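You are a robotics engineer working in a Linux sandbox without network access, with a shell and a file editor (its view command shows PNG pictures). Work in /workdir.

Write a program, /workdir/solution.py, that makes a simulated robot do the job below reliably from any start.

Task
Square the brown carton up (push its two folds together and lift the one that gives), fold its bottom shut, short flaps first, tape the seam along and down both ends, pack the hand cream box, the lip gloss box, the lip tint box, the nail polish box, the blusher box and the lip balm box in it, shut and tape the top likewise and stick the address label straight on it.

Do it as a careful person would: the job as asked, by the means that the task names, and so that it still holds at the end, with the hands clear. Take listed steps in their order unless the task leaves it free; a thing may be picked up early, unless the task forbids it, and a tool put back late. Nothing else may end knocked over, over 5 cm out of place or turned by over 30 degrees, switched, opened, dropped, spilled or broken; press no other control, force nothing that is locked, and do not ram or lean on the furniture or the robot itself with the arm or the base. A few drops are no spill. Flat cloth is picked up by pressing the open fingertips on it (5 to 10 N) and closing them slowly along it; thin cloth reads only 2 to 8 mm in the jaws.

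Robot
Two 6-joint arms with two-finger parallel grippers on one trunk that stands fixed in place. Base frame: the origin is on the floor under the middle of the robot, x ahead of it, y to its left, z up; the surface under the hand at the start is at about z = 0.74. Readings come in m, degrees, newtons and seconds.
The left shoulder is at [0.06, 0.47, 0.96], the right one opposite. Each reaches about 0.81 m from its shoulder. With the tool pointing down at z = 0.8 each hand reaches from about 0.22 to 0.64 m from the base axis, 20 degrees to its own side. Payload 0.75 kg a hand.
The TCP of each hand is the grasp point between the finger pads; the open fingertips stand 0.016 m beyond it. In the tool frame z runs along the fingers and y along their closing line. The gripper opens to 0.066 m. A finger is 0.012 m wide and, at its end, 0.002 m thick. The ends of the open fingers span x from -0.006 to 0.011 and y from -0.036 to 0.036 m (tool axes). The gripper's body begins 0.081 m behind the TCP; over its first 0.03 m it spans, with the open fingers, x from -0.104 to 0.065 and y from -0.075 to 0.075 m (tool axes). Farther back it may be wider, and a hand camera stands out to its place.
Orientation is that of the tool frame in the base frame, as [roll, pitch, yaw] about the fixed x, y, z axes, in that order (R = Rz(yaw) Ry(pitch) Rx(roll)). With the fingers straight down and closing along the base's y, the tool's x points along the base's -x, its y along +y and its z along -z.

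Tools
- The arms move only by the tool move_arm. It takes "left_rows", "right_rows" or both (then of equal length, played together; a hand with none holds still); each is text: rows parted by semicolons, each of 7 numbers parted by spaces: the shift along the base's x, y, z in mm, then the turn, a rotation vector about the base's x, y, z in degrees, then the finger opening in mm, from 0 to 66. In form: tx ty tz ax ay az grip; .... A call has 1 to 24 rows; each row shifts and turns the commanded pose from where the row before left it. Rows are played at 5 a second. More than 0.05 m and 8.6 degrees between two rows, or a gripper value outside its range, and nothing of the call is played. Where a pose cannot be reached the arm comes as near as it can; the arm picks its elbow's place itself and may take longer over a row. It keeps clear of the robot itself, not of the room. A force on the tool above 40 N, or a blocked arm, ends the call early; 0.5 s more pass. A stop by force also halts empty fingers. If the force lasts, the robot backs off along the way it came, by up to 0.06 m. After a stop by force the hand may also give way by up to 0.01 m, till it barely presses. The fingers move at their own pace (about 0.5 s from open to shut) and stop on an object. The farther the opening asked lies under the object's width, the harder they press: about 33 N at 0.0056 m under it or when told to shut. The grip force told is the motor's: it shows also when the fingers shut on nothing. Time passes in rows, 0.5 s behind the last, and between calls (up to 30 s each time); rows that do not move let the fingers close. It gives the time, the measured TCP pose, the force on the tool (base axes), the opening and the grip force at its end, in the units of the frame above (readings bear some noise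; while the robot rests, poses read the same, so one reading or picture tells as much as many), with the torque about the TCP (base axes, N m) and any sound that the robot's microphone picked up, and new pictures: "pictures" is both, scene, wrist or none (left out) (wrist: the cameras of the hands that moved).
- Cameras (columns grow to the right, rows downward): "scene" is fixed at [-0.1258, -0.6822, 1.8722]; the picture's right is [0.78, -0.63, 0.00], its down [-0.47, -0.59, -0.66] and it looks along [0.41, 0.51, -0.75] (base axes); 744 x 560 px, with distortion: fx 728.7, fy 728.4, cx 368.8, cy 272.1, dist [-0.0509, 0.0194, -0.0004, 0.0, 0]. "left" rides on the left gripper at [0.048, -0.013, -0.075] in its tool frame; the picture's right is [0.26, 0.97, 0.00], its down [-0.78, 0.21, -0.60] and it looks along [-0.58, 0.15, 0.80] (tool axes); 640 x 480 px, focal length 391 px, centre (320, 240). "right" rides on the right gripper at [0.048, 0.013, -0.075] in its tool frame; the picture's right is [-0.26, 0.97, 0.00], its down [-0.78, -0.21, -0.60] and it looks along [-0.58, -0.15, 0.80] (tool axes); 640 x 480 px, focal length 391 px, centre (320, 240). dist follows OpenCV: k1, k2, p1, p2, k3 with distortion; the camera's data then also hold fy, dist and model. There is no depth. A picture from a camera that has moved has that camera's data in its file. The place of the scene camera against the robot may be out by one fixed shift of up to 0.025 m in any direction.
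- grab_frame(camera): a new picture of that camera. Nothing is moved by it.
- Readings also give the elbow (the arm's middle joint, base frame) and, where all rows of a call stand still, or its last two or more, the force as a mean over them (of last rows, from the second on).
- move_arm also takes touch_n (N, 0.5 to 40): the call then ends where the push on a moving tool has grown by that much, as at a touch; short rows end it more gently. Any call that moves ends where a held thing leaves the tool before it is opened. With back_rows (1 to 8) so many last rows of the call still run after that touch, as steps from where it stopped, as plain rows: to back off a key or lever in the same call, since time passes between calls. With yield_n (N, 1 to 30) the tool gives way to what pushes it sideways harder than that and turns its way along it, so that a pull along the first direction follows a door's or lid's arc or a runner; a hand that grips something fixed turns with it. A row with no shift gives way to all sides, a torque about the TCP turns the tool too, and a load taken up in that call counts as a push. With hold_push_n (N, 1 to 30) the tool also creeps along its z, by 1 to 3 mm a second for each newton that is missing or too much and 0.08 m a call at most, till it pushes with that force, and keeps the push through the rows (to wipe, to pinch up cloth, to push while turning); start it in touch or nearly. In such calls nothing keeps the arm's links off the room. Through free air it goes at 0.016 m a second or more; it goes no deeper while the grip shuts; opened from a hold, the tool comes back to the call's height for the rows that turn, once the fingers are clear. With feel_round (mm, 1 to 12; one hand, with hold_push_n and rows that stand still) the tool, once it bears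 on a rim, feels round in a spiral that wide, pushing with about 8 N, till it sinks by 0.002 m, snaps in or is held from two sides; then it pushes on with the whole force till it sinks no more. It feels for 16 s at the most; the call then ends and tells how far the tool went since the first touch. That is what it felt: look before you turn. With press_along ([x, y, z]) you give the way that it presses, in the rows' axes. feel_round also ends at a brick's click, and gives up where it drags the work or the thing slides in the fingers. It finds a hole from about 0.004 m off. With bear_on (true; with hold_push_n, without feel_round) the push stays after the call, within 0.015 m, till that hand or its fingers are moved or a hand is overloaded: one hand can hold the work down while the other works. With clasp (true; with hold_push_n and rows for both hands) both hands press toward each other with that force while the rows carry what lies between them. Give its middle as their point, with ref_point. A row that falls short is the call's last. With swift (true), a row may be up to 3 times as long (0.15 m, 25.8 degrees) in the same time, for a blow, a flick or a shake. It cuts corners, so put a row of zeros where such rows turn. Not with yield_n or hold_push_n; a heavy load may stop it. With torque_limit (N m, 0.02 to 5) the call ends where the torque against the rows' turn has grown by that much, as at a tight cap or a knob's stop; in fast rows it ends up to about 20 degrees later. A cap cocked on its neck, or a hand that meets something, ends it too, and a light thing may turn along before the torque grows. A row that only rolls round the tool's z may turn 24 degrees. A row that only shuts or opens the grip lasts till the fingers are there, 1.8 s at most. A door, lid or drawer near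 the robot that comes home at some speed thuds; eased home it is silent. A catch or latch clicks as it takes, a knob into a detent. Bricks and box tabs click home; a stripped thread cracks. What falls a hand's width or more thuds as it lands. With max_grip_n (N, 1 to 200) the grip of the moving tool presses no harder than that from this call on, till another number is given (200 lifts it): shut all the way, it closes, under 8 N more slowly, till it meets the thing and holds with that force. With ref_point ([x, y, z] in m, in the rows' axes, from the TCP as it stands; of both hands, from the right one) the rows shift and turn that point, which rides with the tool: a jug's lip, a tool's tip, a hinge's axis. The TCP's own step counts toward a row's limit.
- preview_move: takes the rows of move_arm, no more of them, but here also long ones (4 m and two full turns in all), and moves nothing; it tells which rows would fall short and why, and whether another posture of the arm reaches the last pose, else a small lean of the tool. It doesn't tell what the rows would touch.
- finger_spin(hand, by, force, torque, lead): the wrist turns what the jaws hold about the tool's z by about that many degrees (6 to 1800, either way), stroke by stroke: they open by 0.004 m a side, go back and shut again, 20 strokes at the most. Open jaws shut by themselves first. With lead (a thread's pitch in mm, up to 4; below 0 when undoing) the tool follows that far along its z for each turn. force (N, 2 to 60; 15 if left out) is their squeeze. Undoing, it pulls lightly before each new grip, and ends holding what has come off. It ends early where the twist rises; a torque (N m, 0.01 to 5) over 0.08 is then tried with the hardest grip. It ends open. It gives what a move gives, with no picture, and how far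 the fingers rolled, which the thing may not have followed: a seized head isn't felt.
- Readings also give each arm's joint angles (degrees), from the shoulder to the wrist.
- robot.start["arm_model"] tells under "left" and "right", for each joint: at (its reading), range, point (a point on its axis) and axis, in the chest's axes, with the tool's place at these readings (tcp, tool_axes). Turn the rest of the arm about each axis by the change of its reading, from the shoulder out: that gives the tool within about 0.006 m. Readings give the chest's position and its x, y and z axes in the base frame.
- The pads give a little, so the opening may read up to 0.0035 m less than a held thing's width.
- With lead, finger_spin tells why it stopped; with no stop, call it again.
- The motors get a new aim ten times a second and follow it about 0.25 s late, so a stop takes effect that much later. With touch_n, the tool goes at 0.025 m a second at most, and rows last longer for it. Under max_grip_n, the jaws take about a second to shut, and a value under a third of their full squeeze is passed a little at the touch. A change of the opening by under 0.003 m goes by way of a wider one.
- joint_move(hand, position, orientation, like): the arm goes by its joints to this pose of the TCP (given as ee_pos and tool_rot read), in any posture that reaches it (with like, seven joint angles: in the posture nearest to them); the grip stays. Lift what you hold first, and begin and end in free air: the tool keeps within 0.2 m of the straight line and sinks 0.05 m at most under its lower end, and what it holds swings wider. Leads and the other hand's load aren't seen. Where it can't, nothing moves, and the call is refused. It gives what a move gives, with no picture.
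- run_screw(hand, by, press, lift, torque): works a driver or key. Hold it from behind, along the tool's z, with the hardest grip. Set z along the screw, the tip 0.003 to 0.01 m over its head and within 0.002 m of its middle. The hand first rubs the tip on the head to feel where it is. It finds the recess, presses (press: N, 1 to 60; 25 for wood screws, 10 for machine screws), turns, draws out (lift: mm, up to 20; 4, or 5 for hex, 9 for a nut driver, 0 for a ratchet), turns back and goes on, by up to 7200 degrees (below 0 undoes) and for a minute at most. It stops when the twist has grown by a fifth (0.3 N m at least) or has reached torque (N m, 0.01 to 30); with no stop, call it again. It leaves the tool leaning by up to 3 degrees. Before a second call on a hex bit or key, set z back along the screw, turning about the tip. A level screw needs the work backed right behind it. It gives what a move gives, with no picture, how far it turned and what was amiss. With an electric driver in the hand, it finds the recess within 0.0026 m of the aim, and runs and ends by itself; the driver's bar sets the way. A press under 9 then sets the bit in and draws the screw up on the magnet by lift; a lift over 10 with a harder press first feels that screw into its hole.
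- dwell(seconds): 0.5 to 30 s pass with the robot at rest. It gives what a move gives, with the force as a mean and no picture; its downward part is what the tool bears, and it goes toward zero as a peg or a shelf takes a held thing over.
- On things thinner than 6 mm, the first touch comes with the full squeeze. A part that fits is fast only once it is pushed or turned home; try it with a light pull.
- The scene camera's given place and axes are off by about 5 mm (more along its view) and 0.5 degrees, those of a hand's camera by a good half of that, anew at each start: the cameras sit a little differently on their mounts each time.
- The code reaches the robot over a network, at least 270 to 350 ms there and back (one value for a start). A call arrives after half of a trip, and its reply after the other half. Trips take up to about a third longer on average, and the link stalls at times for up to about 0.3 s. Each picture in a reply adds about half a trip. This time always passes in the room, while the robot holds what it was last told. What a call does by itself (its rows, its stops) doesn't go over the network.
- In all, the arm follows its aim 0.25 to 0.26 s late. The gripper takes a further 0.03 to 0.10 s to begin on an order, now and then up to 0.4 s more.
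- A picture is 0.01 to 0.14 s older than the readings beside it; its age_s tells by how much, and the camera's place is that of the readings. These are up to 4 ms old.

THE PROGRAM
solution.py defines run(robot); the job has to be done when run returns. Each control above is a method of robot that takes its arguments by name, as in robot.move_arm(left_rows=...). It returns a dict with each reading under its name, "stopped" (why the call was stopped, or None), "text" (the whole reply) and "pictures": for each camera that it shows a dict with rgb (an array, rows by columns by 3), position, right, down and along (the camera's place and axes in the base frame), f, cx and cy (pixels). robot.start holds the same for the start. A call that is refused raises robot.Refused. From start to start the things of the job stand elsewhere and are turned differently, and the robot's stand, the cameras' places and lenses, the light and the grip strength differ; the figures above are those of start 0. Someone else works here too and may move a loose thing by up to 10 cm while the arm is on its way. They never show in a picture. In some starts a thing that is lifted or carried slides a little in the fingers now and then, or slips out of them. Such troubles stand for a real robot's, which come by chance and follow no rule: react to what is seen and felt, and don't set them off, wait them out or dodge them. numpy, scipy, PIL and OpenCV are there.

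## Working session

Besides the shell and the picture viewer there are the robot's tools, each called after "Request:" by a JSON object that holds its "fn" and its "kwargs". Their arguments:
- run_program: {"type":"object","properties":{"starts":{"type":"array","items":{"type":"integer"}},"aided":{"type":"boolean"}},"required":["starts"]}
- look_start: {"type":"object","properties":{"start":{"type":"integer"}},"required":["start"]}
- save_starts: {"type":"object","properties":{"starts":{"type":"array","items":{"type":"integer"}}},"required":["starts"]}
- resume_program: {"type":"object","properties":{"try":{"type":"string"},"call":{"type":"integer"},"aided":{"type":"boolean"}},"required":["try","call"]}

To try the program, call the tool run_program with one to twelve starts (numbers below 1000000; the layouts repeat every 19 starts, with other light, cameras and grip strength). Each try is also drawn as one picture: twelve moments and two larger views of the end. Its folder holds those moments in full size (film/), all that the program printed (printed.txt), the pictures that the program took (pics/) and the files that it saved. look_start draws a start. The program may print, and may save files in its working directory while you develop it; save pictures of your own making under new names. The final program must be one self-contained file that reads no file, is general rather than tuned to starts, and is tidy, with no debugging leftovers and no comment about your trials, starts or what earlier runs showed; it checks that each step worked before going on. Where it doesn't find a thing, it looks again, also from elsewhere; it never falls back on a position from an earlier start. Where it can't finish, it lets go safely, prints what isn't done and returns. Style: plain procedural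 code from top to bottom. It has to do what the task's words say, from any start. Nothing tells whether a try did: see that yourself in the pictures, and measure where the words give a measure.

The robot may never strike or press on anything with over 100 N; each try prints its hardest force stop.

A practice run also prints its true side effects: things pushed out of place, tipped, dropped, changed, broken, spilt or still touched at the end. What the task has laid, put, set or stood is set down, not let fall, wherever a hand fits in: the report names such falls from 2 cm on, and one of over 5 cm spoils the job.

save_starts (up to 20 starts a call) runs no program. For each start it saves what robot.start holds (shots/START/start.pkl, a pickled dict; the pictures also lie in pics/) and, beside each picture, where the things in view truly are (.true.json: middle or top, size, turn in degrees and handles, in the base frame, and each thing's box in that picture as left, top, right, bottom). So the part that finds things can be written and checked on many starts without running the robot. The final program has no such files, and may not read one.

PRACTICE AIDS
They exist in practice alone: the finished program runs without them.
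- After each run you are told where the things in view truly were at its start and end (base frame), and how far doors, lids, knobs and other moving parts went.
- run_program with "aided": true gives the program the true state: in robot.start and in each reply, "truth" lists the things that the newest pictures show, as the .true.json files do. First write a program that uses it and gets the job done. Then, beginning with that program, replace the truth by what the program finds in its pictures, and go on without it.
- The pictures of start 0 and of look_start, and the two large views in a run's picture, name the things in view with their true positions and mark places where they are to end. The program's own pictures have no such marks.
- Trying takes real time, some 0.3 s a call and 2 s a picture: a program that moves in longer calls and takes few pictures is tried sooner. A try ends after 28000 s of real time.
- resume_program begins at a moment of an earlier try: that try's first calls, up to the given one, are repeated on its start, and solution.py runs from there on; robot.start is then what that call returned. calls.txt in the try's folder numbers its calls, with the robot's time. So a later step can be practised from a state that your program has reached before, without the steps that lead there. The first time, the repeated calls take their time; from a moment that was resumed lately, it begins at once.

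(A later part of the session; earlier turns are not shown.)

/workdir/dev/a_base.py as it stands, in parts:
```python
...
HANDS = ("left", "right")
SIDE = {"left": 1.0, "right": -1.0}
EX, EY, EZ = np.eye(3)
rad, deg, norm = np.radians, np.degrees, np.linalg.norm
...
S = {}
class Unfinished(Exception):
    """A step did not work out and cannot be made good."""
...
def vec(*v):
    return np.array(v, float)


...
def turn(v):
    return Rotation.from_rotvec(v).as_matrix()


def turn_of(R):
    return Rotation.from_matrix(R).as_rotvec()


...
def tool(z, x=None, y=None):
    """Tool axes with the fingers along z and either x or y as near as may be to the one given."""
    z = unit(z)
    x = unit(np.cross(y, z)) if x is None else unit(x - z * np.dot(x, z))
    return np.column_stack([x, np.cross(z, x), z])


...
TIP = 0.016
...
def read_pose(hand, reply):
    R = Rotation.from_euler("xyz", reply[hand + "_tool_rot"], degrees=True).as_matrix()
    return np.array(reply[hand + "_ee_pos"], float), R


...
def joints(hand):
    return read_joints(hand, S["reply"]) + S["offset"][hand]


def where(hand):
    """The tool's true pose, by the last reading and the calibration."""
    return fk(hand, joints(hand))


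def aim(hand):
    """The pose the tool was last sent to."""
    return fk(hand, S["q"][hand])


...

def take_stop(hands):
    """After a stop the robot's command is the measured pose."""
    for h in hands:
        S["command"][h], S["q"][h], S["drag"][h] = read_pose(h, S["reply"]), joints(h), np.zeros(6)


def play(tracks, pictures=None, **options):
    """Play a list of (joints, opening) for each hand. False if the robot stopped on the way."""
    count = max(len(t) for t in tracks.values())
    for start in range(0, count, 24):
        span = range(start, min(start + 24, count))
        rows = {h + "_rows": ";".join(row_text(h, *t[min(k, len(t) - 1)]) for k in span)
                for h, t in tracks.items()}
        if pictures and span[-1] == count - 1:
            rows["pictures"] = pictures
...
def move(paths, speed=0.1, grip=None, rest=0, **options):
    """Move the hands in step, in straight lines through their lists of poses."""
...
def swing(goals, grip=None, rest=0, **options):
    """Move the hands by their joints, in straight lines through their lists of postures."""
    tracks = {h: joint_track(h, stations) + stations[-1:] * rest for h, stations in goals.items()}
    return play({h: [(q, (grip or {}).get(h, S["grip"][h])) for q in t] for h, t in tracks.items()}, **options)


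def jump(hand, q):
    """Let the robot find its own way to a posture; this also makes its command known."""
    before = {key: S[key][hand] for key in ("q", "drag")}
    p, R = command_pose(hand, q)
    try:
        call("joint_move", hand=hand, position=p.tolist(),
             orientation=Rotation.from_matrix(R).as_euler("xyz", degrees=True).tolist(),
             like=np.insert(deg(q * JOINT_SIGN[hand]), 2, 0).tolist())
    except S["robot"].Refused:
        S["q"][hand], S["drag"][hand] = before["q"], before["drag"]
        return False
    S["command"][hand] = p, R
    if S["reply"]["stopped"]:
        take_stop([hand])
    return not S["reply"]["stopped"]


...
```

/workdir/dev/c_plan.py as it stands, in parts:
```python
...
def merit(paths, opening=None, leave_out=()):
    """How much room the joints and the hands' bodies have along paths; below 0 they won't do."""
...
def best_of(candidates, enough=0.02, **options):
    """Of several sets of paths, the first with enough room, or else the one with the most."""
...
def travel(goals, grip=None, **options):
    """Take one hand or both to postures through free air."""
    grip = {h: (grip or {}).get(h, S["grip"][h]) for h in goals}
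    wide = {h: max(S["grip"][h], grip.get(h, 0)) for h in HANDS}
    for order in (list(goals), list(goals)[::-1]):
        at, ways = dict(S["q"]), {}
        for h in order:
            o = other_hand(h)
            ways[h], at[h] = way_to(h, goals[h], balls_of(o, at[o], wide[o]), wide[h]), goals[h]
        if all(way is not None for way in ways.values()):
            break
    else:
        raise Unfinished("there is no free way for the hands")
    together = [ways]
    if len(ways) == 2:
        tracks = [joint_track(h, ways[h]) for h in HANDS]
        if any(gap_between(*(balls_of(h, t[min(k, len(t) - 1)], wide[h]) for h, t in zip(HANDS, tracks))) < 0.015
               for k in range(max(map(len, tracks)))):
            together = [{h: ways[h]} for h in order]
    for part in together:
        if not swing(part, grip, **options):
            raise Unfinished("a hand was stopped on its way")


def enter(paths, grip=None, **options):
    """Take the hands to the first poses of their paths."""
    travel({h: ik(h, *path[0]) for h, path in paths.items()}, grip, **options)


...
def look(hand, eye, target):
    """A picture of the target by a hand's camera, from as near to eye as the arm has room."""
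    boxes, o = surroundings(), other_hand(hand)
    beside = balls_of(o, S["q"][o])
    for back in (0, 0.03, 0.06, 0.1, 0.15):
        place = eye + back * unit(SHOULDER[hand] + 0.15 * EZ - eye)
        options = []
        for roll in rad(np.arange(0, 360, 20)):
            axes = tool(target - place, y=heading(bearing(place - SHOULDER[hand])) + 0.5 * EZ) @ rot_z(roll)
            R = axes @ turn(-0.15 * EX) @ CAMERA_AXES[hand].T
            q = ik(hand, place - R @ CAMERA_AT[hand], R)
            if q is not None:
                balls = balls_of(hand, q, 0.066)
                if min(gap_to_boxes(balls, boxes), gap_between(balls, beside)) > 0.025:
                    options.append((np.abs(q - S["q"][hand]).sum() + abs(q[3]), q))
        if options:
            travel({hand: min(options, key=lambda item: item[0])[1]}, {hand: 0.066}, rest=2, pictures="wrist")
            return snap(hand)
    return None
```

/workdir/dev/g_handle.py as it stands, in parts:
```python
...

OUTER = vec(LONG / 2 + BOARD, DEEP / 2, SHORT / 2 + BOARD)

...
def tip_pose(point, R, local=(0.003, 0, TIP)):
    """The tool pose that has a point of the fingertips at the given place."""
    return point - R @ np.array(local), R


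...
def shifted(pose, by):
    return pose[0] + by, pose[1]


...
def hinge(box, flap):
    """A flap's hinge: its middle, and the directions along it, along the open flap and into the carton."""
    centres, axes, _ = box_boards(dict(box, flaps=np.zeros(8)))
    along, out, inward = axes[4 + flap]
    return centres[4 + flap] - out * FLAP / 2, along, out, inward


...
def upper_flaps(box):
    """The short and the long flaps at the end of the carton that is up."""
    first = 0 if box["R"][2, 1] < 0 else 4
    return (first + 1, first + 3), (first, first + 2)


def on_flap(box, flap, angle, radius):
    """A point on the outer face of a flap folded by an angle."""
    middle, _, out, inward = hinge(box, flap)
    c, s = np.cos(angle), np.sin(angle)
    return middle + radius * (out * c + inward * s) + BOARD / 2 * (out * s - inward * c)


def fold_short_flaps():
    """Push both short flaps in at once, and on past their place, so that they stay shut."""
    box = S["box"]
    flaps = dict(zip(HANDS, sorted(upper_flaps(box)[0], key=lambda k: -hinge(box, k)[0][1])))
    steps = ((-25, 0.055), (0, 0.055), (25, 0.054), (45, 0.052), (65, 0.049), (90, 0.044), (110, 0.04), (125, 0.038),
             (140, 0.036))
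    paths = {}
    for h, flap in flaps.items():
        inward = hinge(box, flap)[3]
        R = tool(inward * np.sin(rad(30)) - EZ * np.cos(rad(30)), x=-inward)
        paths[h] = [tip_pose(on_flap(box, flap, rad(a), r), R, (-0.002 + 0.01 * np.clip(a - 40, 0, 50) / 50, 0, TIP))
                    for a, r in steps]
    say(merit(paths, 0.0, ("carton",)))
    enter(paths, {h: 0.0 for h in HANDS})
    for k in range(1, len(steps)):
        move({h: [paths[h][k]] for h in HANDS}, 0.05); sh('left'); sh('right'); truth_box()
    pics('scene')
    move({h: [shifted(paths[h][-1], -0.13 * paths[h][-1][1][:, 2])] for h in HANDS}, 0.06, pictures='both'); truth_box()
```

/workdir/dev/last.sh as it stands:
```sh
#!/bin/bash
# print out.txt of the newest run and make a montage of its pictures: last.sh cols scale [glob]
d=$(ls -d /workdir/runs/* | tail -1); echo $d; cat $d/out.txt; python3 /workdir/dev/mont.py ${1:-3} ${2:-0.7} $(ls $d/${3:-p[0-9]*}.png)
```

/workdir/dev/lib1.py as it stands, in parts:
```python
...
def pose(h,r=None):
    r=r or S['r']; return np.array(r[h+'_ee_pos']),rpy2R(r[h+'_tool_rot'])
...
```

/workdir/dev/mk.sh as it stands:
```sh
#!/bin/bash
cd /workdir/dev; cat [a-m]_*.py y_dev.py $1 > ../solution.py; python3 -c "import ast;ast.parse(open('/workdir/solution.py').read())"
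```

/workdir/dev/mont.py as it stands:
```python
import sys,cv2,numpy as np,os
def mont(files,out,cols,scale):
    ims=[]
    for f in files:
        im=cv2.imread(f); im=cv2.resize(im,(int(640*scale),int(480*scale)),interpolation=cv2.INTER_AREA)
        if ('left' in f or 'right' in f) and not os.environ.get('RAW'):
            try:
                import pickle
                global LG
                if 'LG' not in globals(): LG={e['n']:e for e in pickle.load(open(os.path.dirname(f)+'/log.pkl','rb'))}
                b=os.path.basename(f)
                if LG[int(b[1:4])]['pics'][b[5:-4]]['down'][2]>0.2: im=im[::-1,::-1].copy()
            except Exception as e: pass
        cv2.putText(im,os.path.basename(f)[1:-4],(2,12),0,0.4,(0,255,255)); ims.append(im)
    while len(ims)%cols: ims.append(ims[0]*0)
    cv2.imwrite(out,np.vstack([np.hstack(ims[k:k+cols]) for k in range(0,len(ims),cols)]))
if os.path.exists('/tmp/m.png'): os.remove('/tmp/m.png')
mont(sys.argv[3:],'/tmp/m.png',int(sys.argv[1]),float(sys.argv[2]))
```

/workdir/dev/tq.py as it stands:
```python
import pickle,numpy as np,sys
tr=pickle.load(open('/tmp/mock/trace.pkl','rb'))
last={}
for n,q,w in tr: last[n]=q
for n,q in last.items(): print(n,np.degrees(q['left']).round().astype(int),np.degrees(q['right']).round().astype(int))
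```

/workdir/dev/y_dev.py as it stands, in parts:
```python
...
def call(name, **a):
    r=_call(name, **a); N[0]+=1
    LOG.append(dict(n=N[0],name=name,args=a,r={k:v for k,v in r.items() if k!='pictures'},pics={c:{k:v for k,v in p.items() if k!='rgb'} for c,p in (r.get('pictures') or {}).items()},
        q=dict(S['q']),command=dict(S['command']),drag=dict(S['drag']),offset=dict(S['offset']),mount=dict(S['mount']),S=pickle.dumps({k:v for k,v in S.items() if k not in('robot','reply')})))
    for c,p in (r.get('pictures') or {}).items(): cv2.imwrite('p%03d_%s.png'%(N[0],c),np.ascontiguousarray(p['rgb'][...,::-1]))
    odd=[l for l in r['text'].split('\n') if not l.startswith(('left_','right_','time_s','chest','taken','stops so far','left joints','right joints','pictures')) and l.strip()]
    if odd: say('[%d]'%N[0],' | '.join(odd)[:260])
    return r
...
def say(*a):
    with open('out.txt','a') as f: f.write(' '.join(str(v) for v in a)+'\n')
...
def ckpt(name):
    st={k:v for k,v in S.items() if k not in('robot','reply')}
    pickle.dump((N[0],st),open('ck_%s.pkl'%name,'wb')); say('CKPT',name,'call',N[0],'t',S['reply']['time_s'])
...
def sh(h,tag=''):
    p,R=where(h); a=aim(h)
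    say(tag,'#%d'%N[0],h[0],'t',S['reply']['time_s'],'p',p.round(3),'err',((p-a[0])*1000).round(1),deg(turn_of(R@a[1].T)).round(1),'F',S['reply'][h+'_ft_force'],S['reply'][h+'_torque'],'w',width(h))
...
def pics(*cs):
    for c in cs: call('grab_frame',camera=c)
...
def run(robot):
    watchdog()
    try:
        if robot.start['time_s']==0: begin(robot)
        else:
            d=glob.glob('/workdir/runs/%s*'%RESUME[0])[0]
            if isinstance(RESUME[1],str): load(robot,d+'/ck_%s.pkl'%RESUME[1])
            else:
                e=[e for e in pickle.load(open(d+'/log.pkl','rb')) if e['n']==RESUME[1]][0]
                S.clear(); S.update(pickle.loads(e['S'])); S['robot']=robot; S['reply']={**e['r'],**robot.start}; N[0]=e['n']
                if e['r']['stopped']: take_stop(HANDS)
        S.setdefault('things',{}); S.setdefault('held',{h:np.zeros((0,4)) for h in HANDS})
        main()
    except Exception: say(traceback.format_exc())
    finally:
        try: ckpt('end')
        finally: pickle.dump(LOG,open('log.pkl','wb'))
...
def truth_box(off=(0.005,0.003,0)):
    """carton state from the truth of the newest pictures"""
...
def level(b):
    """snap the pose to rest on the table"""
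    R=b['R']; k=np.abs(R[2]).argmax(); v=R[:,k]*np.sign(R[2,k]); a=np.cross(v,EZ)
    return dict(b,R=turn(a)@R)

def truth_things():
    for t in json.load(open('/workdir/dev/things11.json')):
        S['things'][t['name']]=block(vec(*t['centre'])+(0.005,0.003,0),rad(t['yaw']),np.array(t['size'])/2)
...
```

```bash
cd /workdir/dev; python3 - <<'EOF'
s=open('a_base.py').read()
s=s.replace('''def take_stop(hands):
    """After a stop the robot's command is the measured pose."""
    for h in hands:
        S["command"][h], S["q"][h], S["drag"][h] = read_pose(h, S["reply"]), joints(h), np.zeros(6)
''','''def take_stop(hands):
    """After a stop the robot's command is near the measured pose."""
    for h in hands:
        S["command"][h], S["q"][h], S["drag"][h] = read_pose(h, S["reply"]), joints(h), np.zeros(6)
    S["unsure"] = set(HANDS)


def trim(hand):
    """In free air, what the tool is off its aim tells where the robot's command truly stands."""
    share = 1.0 if hand in S["unsure"] else 0.5
    S["unsure"].discard(hand)
    (p0, R0), (p1, R1), (p, R) = aim(hand), where(hand), S["command"][hand]
    S["command"][hand] = p + share * (p1 - p0), turn(share * turn_of(R1 @ R0.T)) @ R
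''')
s=s.replace('''    S["command"][hand] = p, R
    if S["reply"]["stopped"]:''','''    S["command"][hand] = p, R
    S["unsure"].discard(hand)
    if S["reply"]["stopped"]:''')
open('a_base.py','w').write(s)
s=open('c_plan.py').read()
s=s.replace('''        if not swing(part, grip, **options):
            raise Unfinished("a hand was stopped on its way")
''','''        if not swing(part, grip, rest=1, **options):
            raise Unfinished("a hand was stopped on its way")
        for h in part:
            trim(h)
''').replace('{hand: 0.066}, rest=2, pictures="wrist")','{hand: 0.066}, pictures="wrist")')
open('c_plan.py','w').write(s)
s=open('y_dev.py').read()
s=s.replace("S.setdefault('things',{});","S.setdefault('unsure',set(HANDS)); S.setdefault('things',{});")
open('y_dev.py','w').write(s)
s=open('g_handle.py').read()
a=s.index("def fold_short_flaps")
s=s[:a]+'''def flap_push(box, flap, angle, radius):
    """The force that it takes to hold a flap at an angle."""
    _, _, out, inward = hinge(box, flap)
    return (inward * np.cos(angle) - out * np.sin(angle)) * CREASE * np.clip(angle / SPRING, 0, 1) / radius


def relax():
    S["push"] = {h: np.zeros(3) for h in HANDS}


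def fold_pair(flaps, steps, paths):
    """Fold two facing flaps at once, one with each hand, so that the light carton stays put."""
    enter(paths, {h: 0.0 for h in HANDS})
    for k, (angle, radius) in enumerate(steps):
        S["push"] = {h: flap_push(S["box"], flaps[h], rad(angle), radius) for h in HANDS}
        move({h: [paths[h][k + 1]] for h in HANDS}, 0.06); sh('left'); sh('right'); truth_box()
    pics('scene')
    relax()
    move({h: paths[h][len(steps) + 1:] for h in HANDS}, 0.08, pictures='both'); truth_box()


def fold_short_flaps():
    """Push both short flaps in, and on past their place, so that they stay shut."""
    box = S["box"]
    flaps = dict(zip(HANDS, sorted(upper_flaps(box)[0], key=lambda k: -hinge(box, k)[0][1])))
    steps = ((-15, 0.056), (0, 0.056), (20, 0.055), (45, 0.052), (70, 0.047), (95, 0.042), (120, 0.038), (140, 0.036))
    paths = {}
    for h, flap in flaps.items():
        inward = hinge(box, flap)[3]
        way = []
        for angle, radius in steps:
            lean = rad(np.interp(angle, (95, 140), (35, 26)))
            R = tool(inward * np.sin(lean) - EZ * np.cos(lean), x=-inward)
            way.append(tip_pose(on_flap(box, flap, rad(angle), radius), R,
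                                (np.interp(angle, (40, 90), (-0.002, 0.008)), 0, TIP)))
        paths[h] = [shifted(way[0], 0.04 * EZ)] + way + [shifted(way[-1], -0.12 * R[:, 2])]
    say(merit(paths, 0.0, ("carton",)))
    fold_pair(flaps, steps, paths)
    box["flaps"][list(flaps.values())] = np.pi / 2


def fold_long_flaps():
    """Press both long flaps shut once; they spring half open again."""
    box = S["box"]
    steps = ((-15, 0.058), (0, 0.058), (20, 0.056), (45, 0.052), (70, 0.048), (92, 0.045))
    candidates = []
    for lean in rad([40, 46, 34]):
        for flaps in (upper_flaps(box)[1], upper_flaps(box)[1][::-1]):
            paths = {}
            for h, flap in zip(HANDS, flaps):
                _, along, _, inward = hinge(box, flap)
                R = tool(-EZ * np.cos(lean) - along * np.sign(along[1]) * SIDE[h] * np.sin(lean)
                         + inward * (0.2 if inward[0] > 0 else 0.05), x=inward)
                way = [tip_pose(on_flap(box, flap, rad(a), r), R, (0.008, 0, TIP)) for a, r in steps]
                paths[h] = [shifted(way[0], 0.05 * EZ)] + way + [shifted(way[-1], 0.09 * EZ - 0.02 * R[:, 2])]
            candidates.append(paths)
    paths = best_of(candidates, 0.01, opening=0.0, leave_out=("carton",))
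    flaps = {h: min(upper_flaps(box)[1], key=lambda k: norm(hinge(box, k)[0] - paths[h][0][0])) for h in HANDS}
    fold_pair(flaps, steps, paths)
    box["flaps"][list(flaps.values())] = np.pi / 2 - SPRING
'''
s=s.replace("OUTER = vec(","SPRING, CREASE = rad(50), 0.16\nOUTER = vec(")
open('g_handle.py','w').write(s)
EOF
cat > x17.py <<'EOF'
RESUME=('028_start11','stood')
def main():
    truth_things()
    fold_short_flaps()
    pics('scene'); b=level(truth_box())
    if 'MOCK' not in globals(): S['box']=b
    ckpt('short')
    fold_long_flaps()
    pics('scene'); b=level(truth_box())
EOF
./mk.sh x17.py; WHY=2 timeout 100 python3 mock.py | grep -v '   box'; python3 tq.py
```

```text
0.02057282930695295
CKPT short call 83 t 18.6
CKPT end call 93 t 33.6

72 [-26   7  96 -40  64  79] [ 40  16  84  29  61 -60]
73 [-26  10 101 -42  58  84] [ 40  18  89  32  55 -65]
74 [-28  11  99 -41  58  81] [ 41  20  86  30  56 -62]
75 [-31  13  97 -41  56  79] [ 43  22  82  30  55 -60]
76 [-34  16  96 -42  54  78] [ 45  26  80  29  54 -59]
77 [-35  18  96 -42  51  79] [ 46  29  79  30  52 -59]
78 [-34  20  98 -44  49  81] [ 45  30  81  31  50 -61]
79 [-35  21  96 -37  49  76] [ 46  32  79  24  52 -56]
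80 [-35  22  96 -32  51  72] [ 45  32  78  20  54 -53]
82 [-29   8  92 -29  67  70] [ 42  18  77  19  68 -52]
84 [-32  38  46 -41  77 -26] [  62   15   84    9   41 -119]
85 [-32  38  56 -42  69 -20] [  62   19   91   12   32 -122]
86 [-32  34  61 -43  67 -19] [  61   20   88   14   34 -124]
87 [-34  31  68 -44  63 -18] [  58   22   85   16   35 -128]
88 [-35  28  76 -45  59 -15] [  56   25   84   19   34 -132]
89 [-36  28  80 -46  56 -13] [  55   27   85   21   32 -135]
90 [-35  31  82 -48  53 -10] [  56   29   86   23   30 -138]
92 [-34  23  71 -42  67 -22] [  55   19   78   15   45 -128]
```

Request:
{"fn": "resume_program", "kwargs": {"try": "028_start11", "call": 71, "aided": true}}

```text
start 11: the program ran to its end; ended at 195 s after 22 calls; force stops 1, the hardest at 40 N; side effects: none; picture: runs/029_start11/film.png
truly, at the start (base frame, m): brown carton middle [0.466, 0.104, 0.742], turned -91.0 degrees; hand cream box middle [0.587, 0.385, 0.762], turned -92.0 degrees; brown carton inside top [0.424, 0.105, 0.813], turned -91.0 degrees; lip gloss box middle [0.589, 0.46, 0.758], turned -92.0 degrees; lip tint box middle [0.445, 0.313, 0.759], turned -92.0 degrees; nail polish box middle [0.585, 0.31, 0.762], turned -92.0 degrees; blusher box middle [0.447, 0.388, 0.757], turned -92.0 degrees; lip balm box middle [0.449, 0.463, 0.758], turned -92.0 degrees; address label middle [0.441, -0.398, 0.82], turned -84.0 degrees; brown carton back bottom flap middle [0.379, -0.034, 0.751], turned to 0.0 degrees (shut 90.0, open 0.0); brown carton front bottom flap middle [0.382, 0.106, 0.742], turned to 0.0 degrees (shut 90.0, open 0.0); brown carton right bottom flap middle [0.382, -0.064, 0.744], turned to -0.0 degrees (shut 90.0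, open 0.0); brown carton left bottom flap middle [0.387, 0.136, 0.748], turned to 0.0 degrees (shut 90.0, open 0.0); brown carton back wall middle [0.463, -0.036, 0.751], turned to 178.0 degrees (shut 90.0, open 0.0); brown carton right wall middle [0.462, -0.067, 0.744], turned to 2.0 degrees (shut 90.0, open 0.0); brown carton left wall middle [0.467, 0.134, 0.748], turned to 2.0 degrees (shut 90.0, open 0.0)
truly, at the end (base frame, m): brown carton middle [0.35, 0.058, 0.859], turned -87.0 degrees; hand cream box middle [0.587, 0.385, 0.762], turned -92.0 degrees; brown carton inside top [0.422, 0.061, 0.901], turned -87.0 degrees; lip gloss box middle [0.589, 0.46, 0.758], turned -92.0 degrees; lip tint box middle [0.445, 0.313, 0.759], turned -92.0 degrees; nail polish box middle [0.585, 0.31, 0.762], turned -92.0 degrees; blusher box middle [0.447, 0.388, 0.757], turned -92.0 degrees; lip balm box middle [0.449, 0.463, 0.758], turned -92.0 degrees; address label middle [0.441, -0.398, 0.82], turned -84.0 degrees; brown carton front bottom flap middle [0.351, 0.058, 0.943], turned to 0.4 degrees (shut 90.0, open 0.0); brown carton back bottom flap middle [0.494, 0.064, 0.943], turned to 0.5 degrees (shut 90.0, open 0.0); brown carton right bottom flap middle [0.425, -0.008, 0.918], turned to 64.8 degrees (shut 90.0, open 0.0); brown carton left bottom flap middle [0.419, 0.131, 0.919], turned to 64.7 degrees (shut 90.0, open 0.0); brown carton back wall middle [0.494, 0.064, 0.859], turned to 90.1 degrees (shut 90.0, open 0.0); brown carton right wall middle [0.427, -0.041, 0.859], turned to 89.9 degrees (shut 90.0, open 0.0); brown carton left wall middle [0.418, 0.163, 0.859], turned to 89.9 degrees (shut 90.0, open 0.0)
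truly, parts that move: brown carton back bottom flap turns from 90 (shut) to 0 (open) degrees: 0 at the start, -1.7 to 7 on the way, 0.5 at the end; brown carton front bottom flap turns from 90 (shut) to 0 (open) degrees: 0 at the start, 0 to 6.8 on the way, 0.4 at the end; brown carton right bottom flap turns from 90 (shut) to 0 (open) degrees: -0 at the start, -0 to 120.9 on the way, 64.8 at the end; brown carton left bottom flap turns from 90 (shut) to 0 (open) degrees: 0 at the start, 0 to 120.7 on the way, 64.7 at the end; brown carton back wall turns from 90 (shut) to 0 (open) degrees: 178 at the start, 88.3 to 178 on the way, 90.1 at the end; brown carton right wall turns from 90 (shut) to 0 (open) degrees: 2 at the start, 2 to 91.7 on the way, 89.9 at the end; brown carton left wall turns from 90 (shut) to 0 (open) degrees: 2 at the start, 2 to 90.8 on the way, 89.9 at the end; brown carton back top flap turns from 90 (shut) to 0 (open) degrees: 0 at the start, -0.5 to 1.5 on the way, 1.5 at the end
```

```bash
cd /workdir/dev; ./last.sh 3 0.7 | cut -c1-200
```

```text
/workdir/runs/029_start11
0.02057282930695295
 #73 l t 164.7 p [0.405 0.177 0.972] err [-0.5  0.1  3.2] [-0.4 -0.6 -0.4] F [0.4, 0.4, 4.0] [0.13, 0.18, -0.2] w 0.0003
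 #73 r t 164.7 p [ 0.404 -0.08   0.969] err [ 0.9 -0.   0.3] [-0.1 -0.1 -0.1] F [1.3, 0.9, 4.2] [-0.21, 0.18, 0.18] w 0.0002
   box [0.404 0.048 0.859] X [-0.01 -1.    0.  ] Y [-0. -0. -1.] shear 89 flaps [ 0. -0. -1.  0.  0.  0.  0.  0.] rms 0.6
 #74 l t 166.0 p [0.405 0.164 0.973] err [-0.4  1.7  1.6] [-0.4 -0.4 -0.5] F [-8.0, 5.3, 0.0] [-0.06, 0.23, -0.14] w 0.0003
 #74 r t 166.0 p [ 0.404 -0.067  0.97 ] err [ 0.5 -1.8 -0.9] [-0.1 -0.1 -0.1] F [-8.6, -8.4, -1.7] [0.2, -0.18, -0.18] w 0.0002
   box [0.404 0.047 0.859] X [-0. -1.  0.] Y [-0. -0. -1.] shear 89 flaps [ 0.  1. -1.  1.  0.  0.  0.  0.] rms 0.7
 #75 l t 167.2 p [0.408 0.149 0.97 ] err [3.3 5.2 2.3] [-0.4 -0.5  0.4] F [-8.2, 9.5, 0.6] [-0.04, 0.29, -0.15] w 0.0003
 #75 r t 167.2 p [ 0.409 -0.052  0.967] err [ 5.8 -5.4 -0.7] [-0.2  0.  -0.7] F [-8.4, -12.8, -0.7] [0.13, 0.01, -0.09] w 0.0002
   box [0.406 0.047 0.859] X [-0. -1.  0.] Y [ 0. -0. -1.] shear 89 flaps [ 0. 17. -1. 16.  0.  0.  0.  0.] rms 0.6
 #76 l t 168.5 p [0.406 0.126 0.958] err [1.8 2.2 4.2] [-0.4 -0.6 -0.1] F [-6.1, 8.0, 3.2] [0.2, 0.1, -0.21] w 0.0003
 #76 r t 168.5 p [ 0.408 -0.03   0.955] err [ 3.7 -2.7  1.2] [ 0.   0.1 -0.6] F [-7.3, -11.3, 3.2] [-0.1, 0.3, 0.11] w 0.0002
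   box [0.405 0.047 0.859] X [-0. -1.  0.] Y [-0. -0. -1.] shear 89 flaps [ 0. 44. -1. 42.  0.  0.  0.  0.] rms 0.6
 #77 l t 169.7 p [0.406 0.113 0.941] err [1.9 1.1 4.6] [-0.8 -0.7 -0.4] F [-3.8, 4.7, 6.0] [0.14, 0.12, -0.2] w 0.0003
 #77 r t 169.7 p [ 0.408 -0.018  0.938] err [ 3.9 -2.7  2. ] [ 0.2 -0.2 -0.6] F [-5.6, -9.1, 4.4] [-0.21, 0.14, 0.11] w 0.0002
   box [0.405 0.047 0.859] X [-0. -1.  0.] Y [-0. -0. -1.] shear 89 flaps [ 0. 69. -1. 67.  0.  0.  0.  0.] rms 0.6
 #78 l t 171.0 p [0.404 0.11  0.923] err [ 0.  -0.4  4.2] [-0.6 -0.6 -0.5] F [1.9, -1.5, 7.3] [0.01, 0.12, -0.13] w 0.0003
 #78 r t 171.0 p [ 0.407 -0.014  0.921] err [ 2.5 -0.8  2.4] [ 0.2 -0.5  0.1] F [2.7, 2.7, 6.9] [-0.2, 0.11, 0.18] w 0.0002
   box [0.403 0.047 0.859] X [-0. -1.  0.] Y [-0. -0. -1.] shear 89 flaps [ 0. 93. -1. 91.  0.  0.  0.  0.] rms 0.6
 #79 l t 172.3 p [0.406 0.118 0.91 ] err [2.  1.  6.1] [-1.  -0.6  0.5] F [-3.9, 3.4, 8.6] [-0.06, 0.36, -0.09] w 0.0003
 #79 r t 172.3 p [ 0.409 -0.021  0.91 ] err [ 4.6 -0.4  6. ] [ 0.5  0.  -0.6] F [-8.7, -6.7, 6.0] [0.31, 0.08, -0.13] w 0.0002
   box [0.405 0.047 0.859] X [-0. -1. -0.] Y [ 0.  0. -1.] shear 89 flaps [  1. 113.  -1. 113.   0.   0.   0.   0.] rms 0.6
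 #80 l t 173.5 p [0.407 0.123 0.908] err [ 3.  -2.1 12.9] [-1.7 -0.2  1.4] F [-5.2, 0.8, 13.6] [0.04, 0.56, 0.08] w 0.0003
 #80 r t 173.5 p [ 0.409 -0.026  0.907] err [ 5.1  2.4 12.3] [ 1.7  0.5 -2. ] F [-3.8, -2.4, 12.5] [0.14, 0.7, -0.1] w 0.0002
   box [0.405 0.047 0.859] X [-0. -1.  0.] Y [ 0. -0. -1.] shear 89 flaps [  1. 121.  -1. 121.   0.   0.   0.   0.] rms 0.6
   box [0.405 0.048 0.859] X [-0. -1.  0.] Y [-0. -0. -1.] shear 88 flaps [ 1. 65. -1. 65.  0.  0.  0.  0.] rms 0.6
   box [0.405 0.048 0.859] X [-0. -1.  0.] Y [-0. -0. -1.] shear 88 flaps [ 1. 65. -1. 65.  0.  0.  0.  0.] rms 0.6
CKPT short call 83 t 176.5
 #85 l t 183.8 p [0.502 0.055 0.979] err [ 0.8 -0.2  4.7] [-0.1 -0.5  0.1] F [1.3, -0.6, 3.5] [0.16, 0.09, -0.16] w 0.0003
 #85 r t 183.8 p [0.307 0.041 0.977] err [1.  0.3 3.8] [ 0.2 -0.4 -0.5] F [1.2, 1.3, 5.2] [-0.31, 0.04, 0.06] w 0.0002
   box [0.405 0.048 0.859] X [-0. -1.  0.] Y [ 0. -0. -1.] shear 88 flaps [ 1. 65. -1. 65.  0.  0.  1.  0.] rms 0.6
 #86 l t 185.1 p [0.489 0.057 0.97 ] err [ 2.3  1.7 -6.3] [0.2 0.  0.2] F [18.7, -10.1, -0.5] [0.16, 0.13, -0.24] w 0.0003
 #86 r t 185.1 p [0.318 0.042 0.978] err [-2.4  1.   1.9] [-0.1 -0.3 -0. ] F [-7.3, -9.7, -2.2] [0.19, -0.22, -0.08] w 0.0002
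   box [0.402 0.049 0.859] X [ 0.04 -1.   -0.  ] Y [ 0.  0. -1.] shear 88 flaps [ 1. 65.  1. 65.  0.  0.  1.  0.] rms 0.6
 #87 l t 186.4 p [0.48  0.065 0.971] err [13.2  9.7 -1.4] [ 0.  -0.9  1.6] F [22.0, -9.2, 2.0] [0.27, 0.12, -0.26] w 0.0003
 #87 r t 186.4 p [0.323 0.048 0.972] err [-17.    7.3   1.6] [0.1 0.2 1.5] F [-14.0, -11.3, 0.5] [0.18, -0.24, -0.01] w 0.0002
   box [0.402 0.05  0.859] X [ 0.1 -1.   0. ] Y [ 0. -0. -1.] shear 90 flaps [ 7. 65.  7. 65.  0.  0.  1.  0.] rms 0.6
 #88 l t 187.6 p [0.479 0.076 0.97 ] err [30.1 19.8 13.7] [-1.  -3.   3.5] F [25.4, -6.6, 9.3] [0.49, 0.2, -0.47] w 0.0003
 #88 r t 187.6 p [0.32  0.057 0.953] err [-37.7  16.   -2.3] [-0.5  1.   3.9] F [-18.5, -13.0, 3.0] [-0.29, 0.24, 0.27] w 0.0002
   box [0.402 0.056 0.859] X [ 0.15 -0.99  0.  ] Y [ 0. -0. -1.] shear 90 flaps [ 7. 65.  7. 65.  0.  0.  0.  0.] rms 0.7
 #89 l t 189.0 p [0.479 0.08  0.967] err [38.9 23.9 30.6] [-2.5 -4.7  4.2] F [25.0, -3.8, 18.9] [1.01, 0.51, -0.93] w 0.0003
 #89 r t 189.0 p [0.317 0.064 0.934] err [-50.   22.8  -1.5] [-0.7  1.2  5.1] F [-16.7, -4.2, 5.9] [-0.35, 0.21, 0.3] w 0.0002
   box [0.401 0.057 0.859] X [ 0.17 -0.99  0.  ] Y [ 0. -0. -1.] shear 90 flaps [ 7. 66.  7. 65.  0.  0. -0.  0.] rms 0.6
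[90] stopped in row 2 (left hand): the force on the tool passed its limit at 40 N (the readings are from after the stop); the commanded pose is now the measured one
 #90 l t 190.6 p [0.486 0.08  0.973] err [0. 0. 0.] [0. 0. 0.] F [4.7, -2.1, 2.1] [-0.01, 0.16, -0.09] w 0.0003
 #90 r t 190.6 p [0.318 0.063 0.921] err [0. 0. 0.] [0. 0. 0.] F [-1.5, -1.9, -0.6] [0.16, -0.35, -0.05] w 0.0002
   box [0.406 0.059 0.86 ] X [ 0.16 -0.99 -0.  ] Y [ 0.01  0.   -1.  ] shear 91 flaps [ 3. 65.  5. 65.  0.  0.  2.  0.] rms 0.6
   box [0.427 0.064 0.859] X [ 0.04 -1.   -0.  ] Y [-0.  0. -1.] shear 90 flaps [ 0. 65.  0. 65.  0.  0.  2.  0.] rms 0.7
   box [0.427 0.064 0.859] X [ 0.04 -1.   -0.  ] Y [-0.  0. -1.] shear 90 flaps [ 0. 65.  0. 65.  0.  0.  2.  0.] rms 0.7
CKPT end call 93 t 193.6
```

View /tmp/m.png

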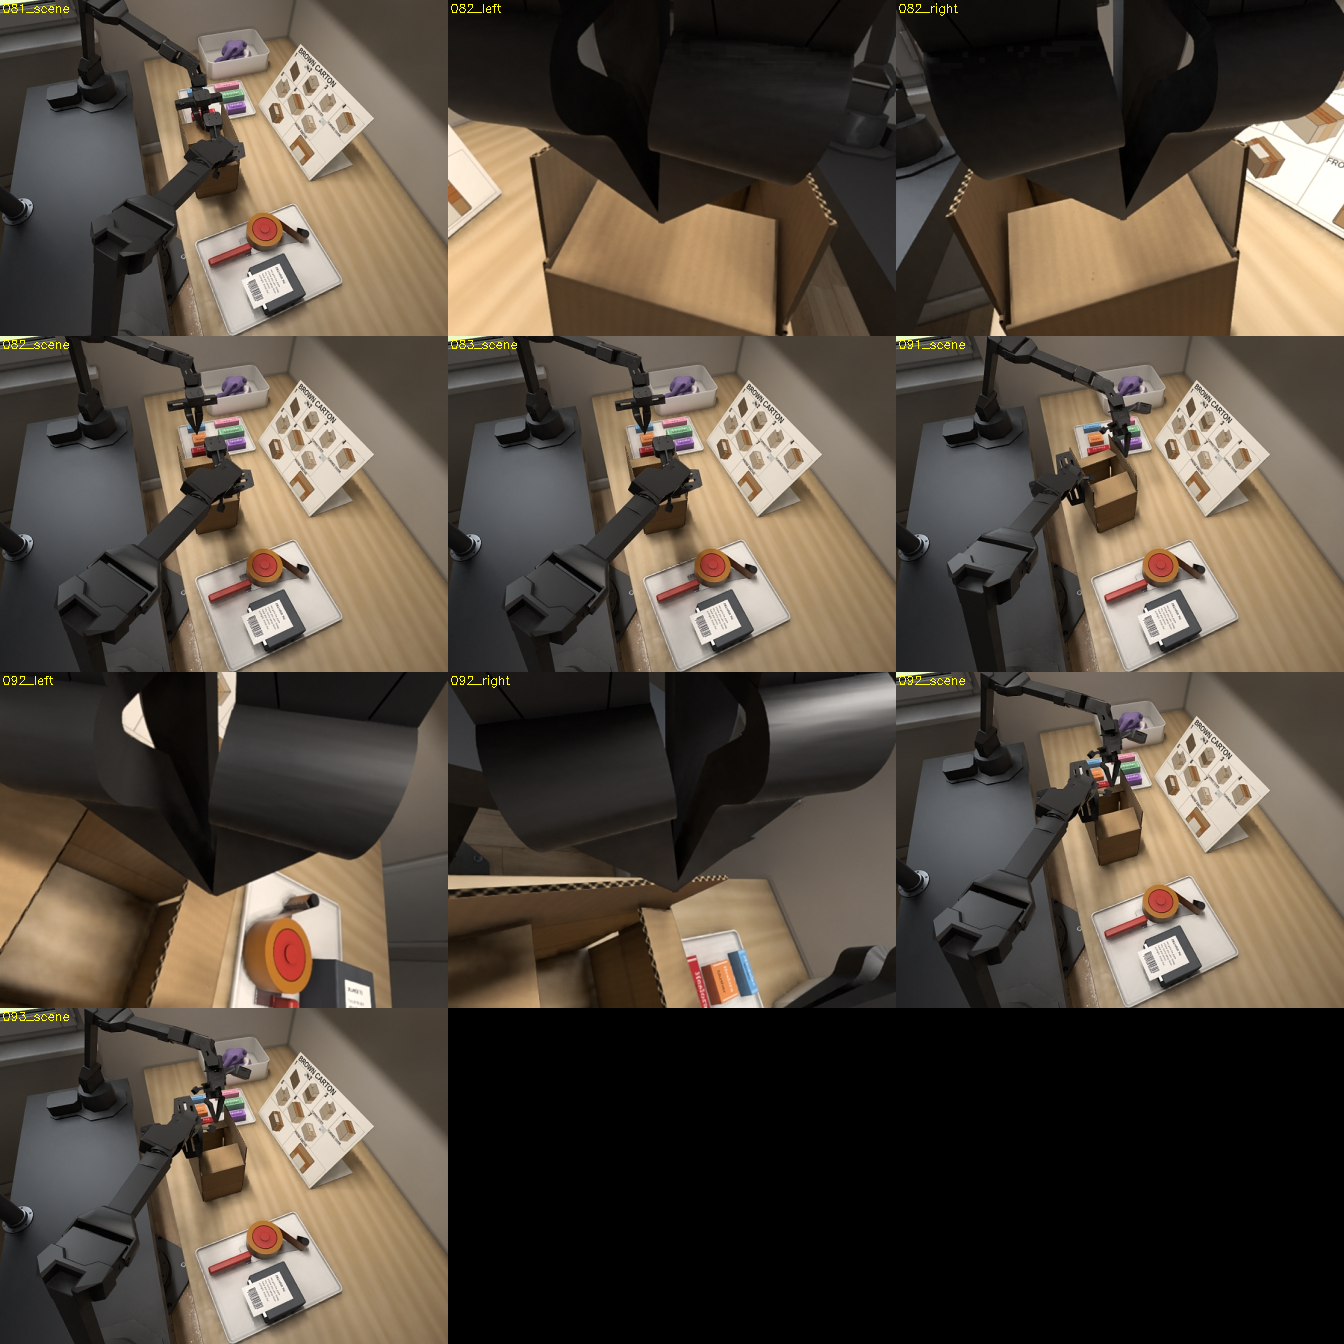

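```bash
cd /workdir/dev; cat > x18.py <<'EOF'
RESUME=('029_start11','short')
def main():
    box=S['box']
    flaps = dict(zip(HANDS, sorted(upper_flaps(box)[0], key=lambda k: -hinge(box, k)[0][1])))
    def P(h,angle,radius,lean):
        inward=hinge(box,flaps[h])[3]; lean=rad(lean)
        R = tool(inward * np.sin(lean) - EZ * np.cos(lean), x=-inward)
        return tip_pose(on_flap(box, flaps[h], rad(angle), radius), R,(0.008, 0, TIP))
    def step(a,r,l,k=1,**o):
        S['push']={h:k*flap_push(box,flaps[h],rad(a),r) for h in HANDS}
        move({h:[P(h,a,r,l)] for h in HANDS},0.06,**o)
    def off():
        relax(); move({h:[shifted(P(h,90,0.03,33),0.03*EZ)] for h in HANDS},0.08,pictures='wrist'); say('off'); truth_box()
    move({h:[shifted(P(h,90,0.03,33),0.03*EZ)] for h in HANDS},0.08)
    for a,hold in ((110,0),(110,10),(110,25),(145,0),(145,10)):
        step(90,0.03,33); step(a,0.027,31); sh('left'); sh('right'); truth_box()
        if hold: call('dwell',seconds=hold); truth_box()
        off()
    call('dwell',seconds=20); truth_box()
EOF
./mk.sh x18.py; WHY=2 timeout 100 python3 mock.py | grep -v '   box'
```

```text
off
off
off
off
off
CKPT end call 103 t 89.6
```

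Request:
{"fn": "resume_program", "kwargs": {"try": "029_start11", "call": 83, "aided": true}}

```text
start 11: the program ran to its end; ended at 271 s after 20 calls; force stops 0; side effects: none; picture: runs/030_start11/film.png
truly, at the start (base frame, m): brown carton middle [0.466, 0.104, 0.742], turned -91.0 degrees; hand cream box middle [0.587, 0.385, 0.762], turned -92.0 degrees; brown carton inside top [0.424, 0.105, 0.813], turned -91.0 degrees; lip gloss box middle [0.589, 0.46, 0.758], turned -92.0 degrees; lip tint box middle [0.445, 0.313, 0.759], turned -92.0 degrees; nail polish box middle [0.585, 0.31, 0.762], turned -92.0 degrees; blusher box middle [0.447, 0.388, 0.757], turned -92.0 degrees; lip balm box middle [0.449, 0.463, 0.758], turned -92.0 degrees; address label middle [0.441, -0.398, 0.82], turned -84.0 degrees; brown carton back bottom flap middle [0.379, -0.034, 0.751], turned to 0.0 degrees (shut 90.0, open 0.0); brown carton front bottom flap middle [0.382, 0.106, 0.742], turned to 0.0 degrees (shut 90.0, open 0.0); brown carton right bottom flap middle [0.382, -0.064, 0.744], turned to -0.0 degrees (shut 90.0, open 0.0); brown carton left bottom flap middle [0.387, 0.136, 0.748], turned to 0.0 degrees (shut 90.0, open 0.0); brown carton back wall middle [0.463, -0.036, 0.751], turned to 178.0 degrees (shut 90.0, open 0.0); brown carton right wall middle [0.462, -0.067, 0.744], turned to 2.0 degrees (shut 90.0, open 0.0); brown carton left wall middle [0.467, 0.134, 0.748], turned to 2.0 degrees (shut 90.0, open 0.0)
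truly, at the end (base frame, m): brown carton middle [0.327, 0.049, 0.859], turned -90.0 degrees; hand cream box middle [0.587, 0.385, 0.762], turned -92.0 degrees; lip gloss box middle [0.589, 0.46, 0.758], turned -92.0 degrees; lip tint box middle [0.445, 0.313, 0.759], turned -92.0 degrees; nail polish box middle [0.585, 0.31, 0.762], turned -92.0 degrees; blusher box middle [0.447, 0.388, 0.757], turned -92.0 degrees; lip balm box middle [0.449, 0.463, 0.758], turned -92.0 degrees; address label middle [0.441, -0.398, 0.82], turned -84.0 degrees; brown carton right bottom flap middle [0.4, -0.021, 0.907], turned to 84.1 degrees (shut 90.0, open 0.0); brown carton left bottom flap middle [0.398, 0.112, 0.907], turned to 83.9 degrees (shut 90.0, open 0.0); brown carton front bottom flap middle [0.327, 0.049, 0.943], turned to 0.5 degrees (shut 90.0, open 0.0); brown carton right wall middle [0.398, -0.056, 0.859], turned to 87.6 degrees (shut 90.0, open 0.0); brown carton back bottom flap middle [0.471, 0.042, 0.943], turned to -0.9 degrees (shut 90.0, open 0.0); brown carton left wall middle [0.4, 0.148, 0.859], turned to 87.6 degrees (shut 90.0, open 0.0); brown carton back wall middle [0.471, 0.042, 0.859], turned to 92.4 degrees (shut 90.0, open 0.0); brown carton right top flap middle [0.398, -0.056, 0.779], turned to 0.0 degrees (shut 90.0, open 0.0)
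truly, parts that move: brown carton back bottom flap turns from 90 (shut) to 0 (open) degrees: 0 at the start, -1.4 to 0 on the way, -0.9 at the end; brown carton front bottom flap turns from 90 (shut) to 0 (open) degrees: 0 at the start, 0 to 1.3 on the way, 0.5 at the end; brown carton right bottom flap turns from 90 (shut) to 0 (open) degrees: -0 at the start, -0 to 139.4 on the way, 84.1 at the end; brown carton left bottom flap turns from 90 (shut) to 0 (open) degrees: 0 at the start, 0 to 139.1 on the way, 83.9 at the end; brown carton back wall turns from 90 (shut) to 0 (open) degrees: 178 at the start, 91 to 178 on the way, 92.4 at the end; brown carton right wall turns from 90 (shut) to 0 (open) degrees: 2 at the start, 2 to 89 on the way, 87.6 at the end; brown carton left wall turns from 90 (shut) to 0 (open) degrees: 2 at the start, 2 to 89 on the way, 87.6 at the end; brown carton back top flap turns from 90 (shut) to 0 (open) degrees: 0.1 at the start, 0.1 to 0.1 on the way, 0.1 at the end
```

```bash
cd /workdir/dev; ./last.sh 3 0.7 | cut -c1-200
```

```text
/workdir/runs/030_start11
 #86 l t 182.0 p [0.403 0.125 0.915] err [-1.4  0.1  1.3] [-0.1 -0.3 -0.8] F [0.8, -1.9, 6.9] [-0.01, 0.19, -0.13] w 0.0
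 #86 r t 182.0 p [ 0.405 -0.03   0.911] err [ 0.  -0.8 -2.4] [-0.2  0.4  0.1] F [-4.2, -2.7, 4.5] [0.26, -0.14, -0.12] w 0.0
   box [0.405 0.048 0.859] X [-0. -1.  0.] Y [-0. -0. -1.] shear 88 flaps [  1. 118.  -1. 108.   0.   0.   0.   0.] rms 0.6
off
   box [0.405 0.048 0.859] X [-0. -1.  0.] Y [ 0. -0. -1.] shear 88 flaps [ 1. 66. -1. 65.  0.  0.  0.  0.] rms 0.6
 #89 l t 186.6 p [0.402 0.125 0.915] err [-1.6 -0.4  1.3] [-0.3 -0.4 -0.5] F [1.8, -2.9, 7.3] [-0.04, 0.21, -0.08] w 0.0
 #89 r t 186.6 p [ 0.406 -0.029  0.915] err [ 1.3 -0.4  1.4] [-0.  -0.1  0.1] F [-0.6, 1.4, 5.6] [0.28, -0.17, -0.15] w 0.0
   box [0.405 0.048 0.859] X [-0. -1.  0.] Y [ 0. -0. -1.] shear 88 flaps [  1. 110.  -1. 108.   0.   0.   0.   0.] rms 0.6
   box [0.405 0.048 0.859] X [-0. -1.  0.] Y [-0. -0. -1.] shear 88 flaps [  1. 116.  -1. 112.   0.   0.   0.   0.] rms 0.6
off
   box [0.405 0.048 0.859] X [-0. -1.  0.] Y [-0. -0. -1.] shear 88 flaps [ 1. 66. -1. 65.  0.  0.  0.  0.] rms 0.7
 #93 l t 201.8 p [0.401 0.125 0.913] err [-3.1  0.5 -0.2] [-0.1 -0.  -0.8] F [-5.0, 0.8, 4.7] [-0.08, 0.12, -0.01] w 0.0
 #93 r t 201.8 p [ 0.405 -0.029  0.914] err [-0.3 -0.3  1.1] [-0.  -0.   0.1] F [-0.8, 1.8, 6.1] [0.29, -0.17, -0.15] w 0.0
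   box [0.405 0.048 0.859] X [-0. -1.  0.] Y [-0. -0. -1.] shear 88 flaps [  1. 111.  -1. 111.   0.   0.   0.   0.] rms 0.7
   box [0.405 0.048 0.859] X [-0. -1.  0.] Y [-0. -0. -1.] shear 88 flaps [  0. 119.  -1. 115.   0.   0.   0.   0.] rms 0.7
off
   box [0.405 0.048 0.859] X [ 0. -1.  0.] Y [ 0. -0. -1.] shear 88 flaps [ 0. 69. -1. 65.  0.  0.  0.  0.] rms 0.6
 #97 l t 232.4 p [0.407 0.137 0.906] err [2.6 3.  5.7] [-0.6 -0.8 -0.1] F [-1.3, -3.7, 7.4] [-0.12, 0.05, 0.03] w 0.0
 #97 r t 232.4 p [ 0.409 -0.038  0.907] err [ 4.7 -0.   6.7] [ 0.6 -0.2 -0.1] F [5.7, 9.4, 13.4] [-0.24, 0.19, 0.17] w 0.0
   box [0.406 0.048 0.859] X [-0. -1.  0.] Y [-0. -0. -1.] shear 88 flaps [  0. 139.  -1. 139.   0.   0.   0.   0.] rms 0.4
off
   box [0.404 0.048 0.859] X [-0. -1.  0.] Y [-0. -0. -1.] shear 88 flaps [ 0. 75. -1. 72.  0.  0.  0.  0.] rms 0.6
 #100 l t 237.4 p [0.407 0.137 0.905] err [3.2 2.4 4.7] [-0.6 -0.8 -0.2] F [1.8, -4.8, 8.3] [0.05, 0.15, -0.15] w 0.0
 #100 r t 237.4 p [ 0.411 -0.038  0.907] err [ 6.5 -0.3  7.2] [ 0.7 -0.3 -0.3] F [4.7, 6.9, 11.4] [-0.11, 0.26, 0.14] w 0.0
   box [0.405 0.049 0.859] X [-0. -1.  0.] Y [-0. -0. -1.] shear 88 flaps [  0. 139.  -1. 139.   0.   0.   0.   0.] rms 0.6
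   box [0.405 0.049 0.859] X [-0. -1.  0.] Y [-0. -0. -1.] shear 88 flaps [  0. 139.  -1. 139.   0.   0.   0.   0.] rms 0.6
off
   box [0.404 0.049 0.859] X [-0.01 -1.    0.  ] Y [ 0. -0. -1.] shear 88 flaps [ 0. 84. -1. 84.  0.  0.  0.  0.] rms 0.7
   box [0.404 0.049 0.859] X [-0.01 -1.    0.  ] Y [ 0. -0. -1.] shear 88 flaps [ 0. 84. -1. 84.  0.  0.  0.  0.] rms 0.7
CKPT end call 103 t 271.1
```

```bash
cd /workdir/dev
cat > x19.py <<'EOF'
RESUME=('030_start11',103)
def main():
    box=S['box']
    move({h:[shifted(aim(h),-0.08*aim(h)[1][:,2])] for h in HANDS})
    fold_long_flaps()
    pics('scene'); b=level(truth_box())
EOF
python3 - <<'EOF'
s=open('g_handle.py').read()
s=s.replace('''        move({h: [paths[h][k + 1]] for h in HANDS}, 0.06); sh('left'); sh('right'); truth_box()
    pics('scene')
''','''        move({h: [paths[h][k + 1]] for h in HANDS}, 0.06); sh('left'); sh('right'); truth_box()
        if max(norm(where(h)[0] - aim(h)[0]) for h in HANDS) > 0.025:
            break
    else:
        call("dwell", seconds=12); truth_box()
    pics('scene')
''')
open('g_handle.py','w').write(s)
EOF
./mk.sh x19.py; WHY=2 timeout 100 python3 mock.py | grep -v '   box'
```

```text
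CKPT end call 115 t 29.3
```

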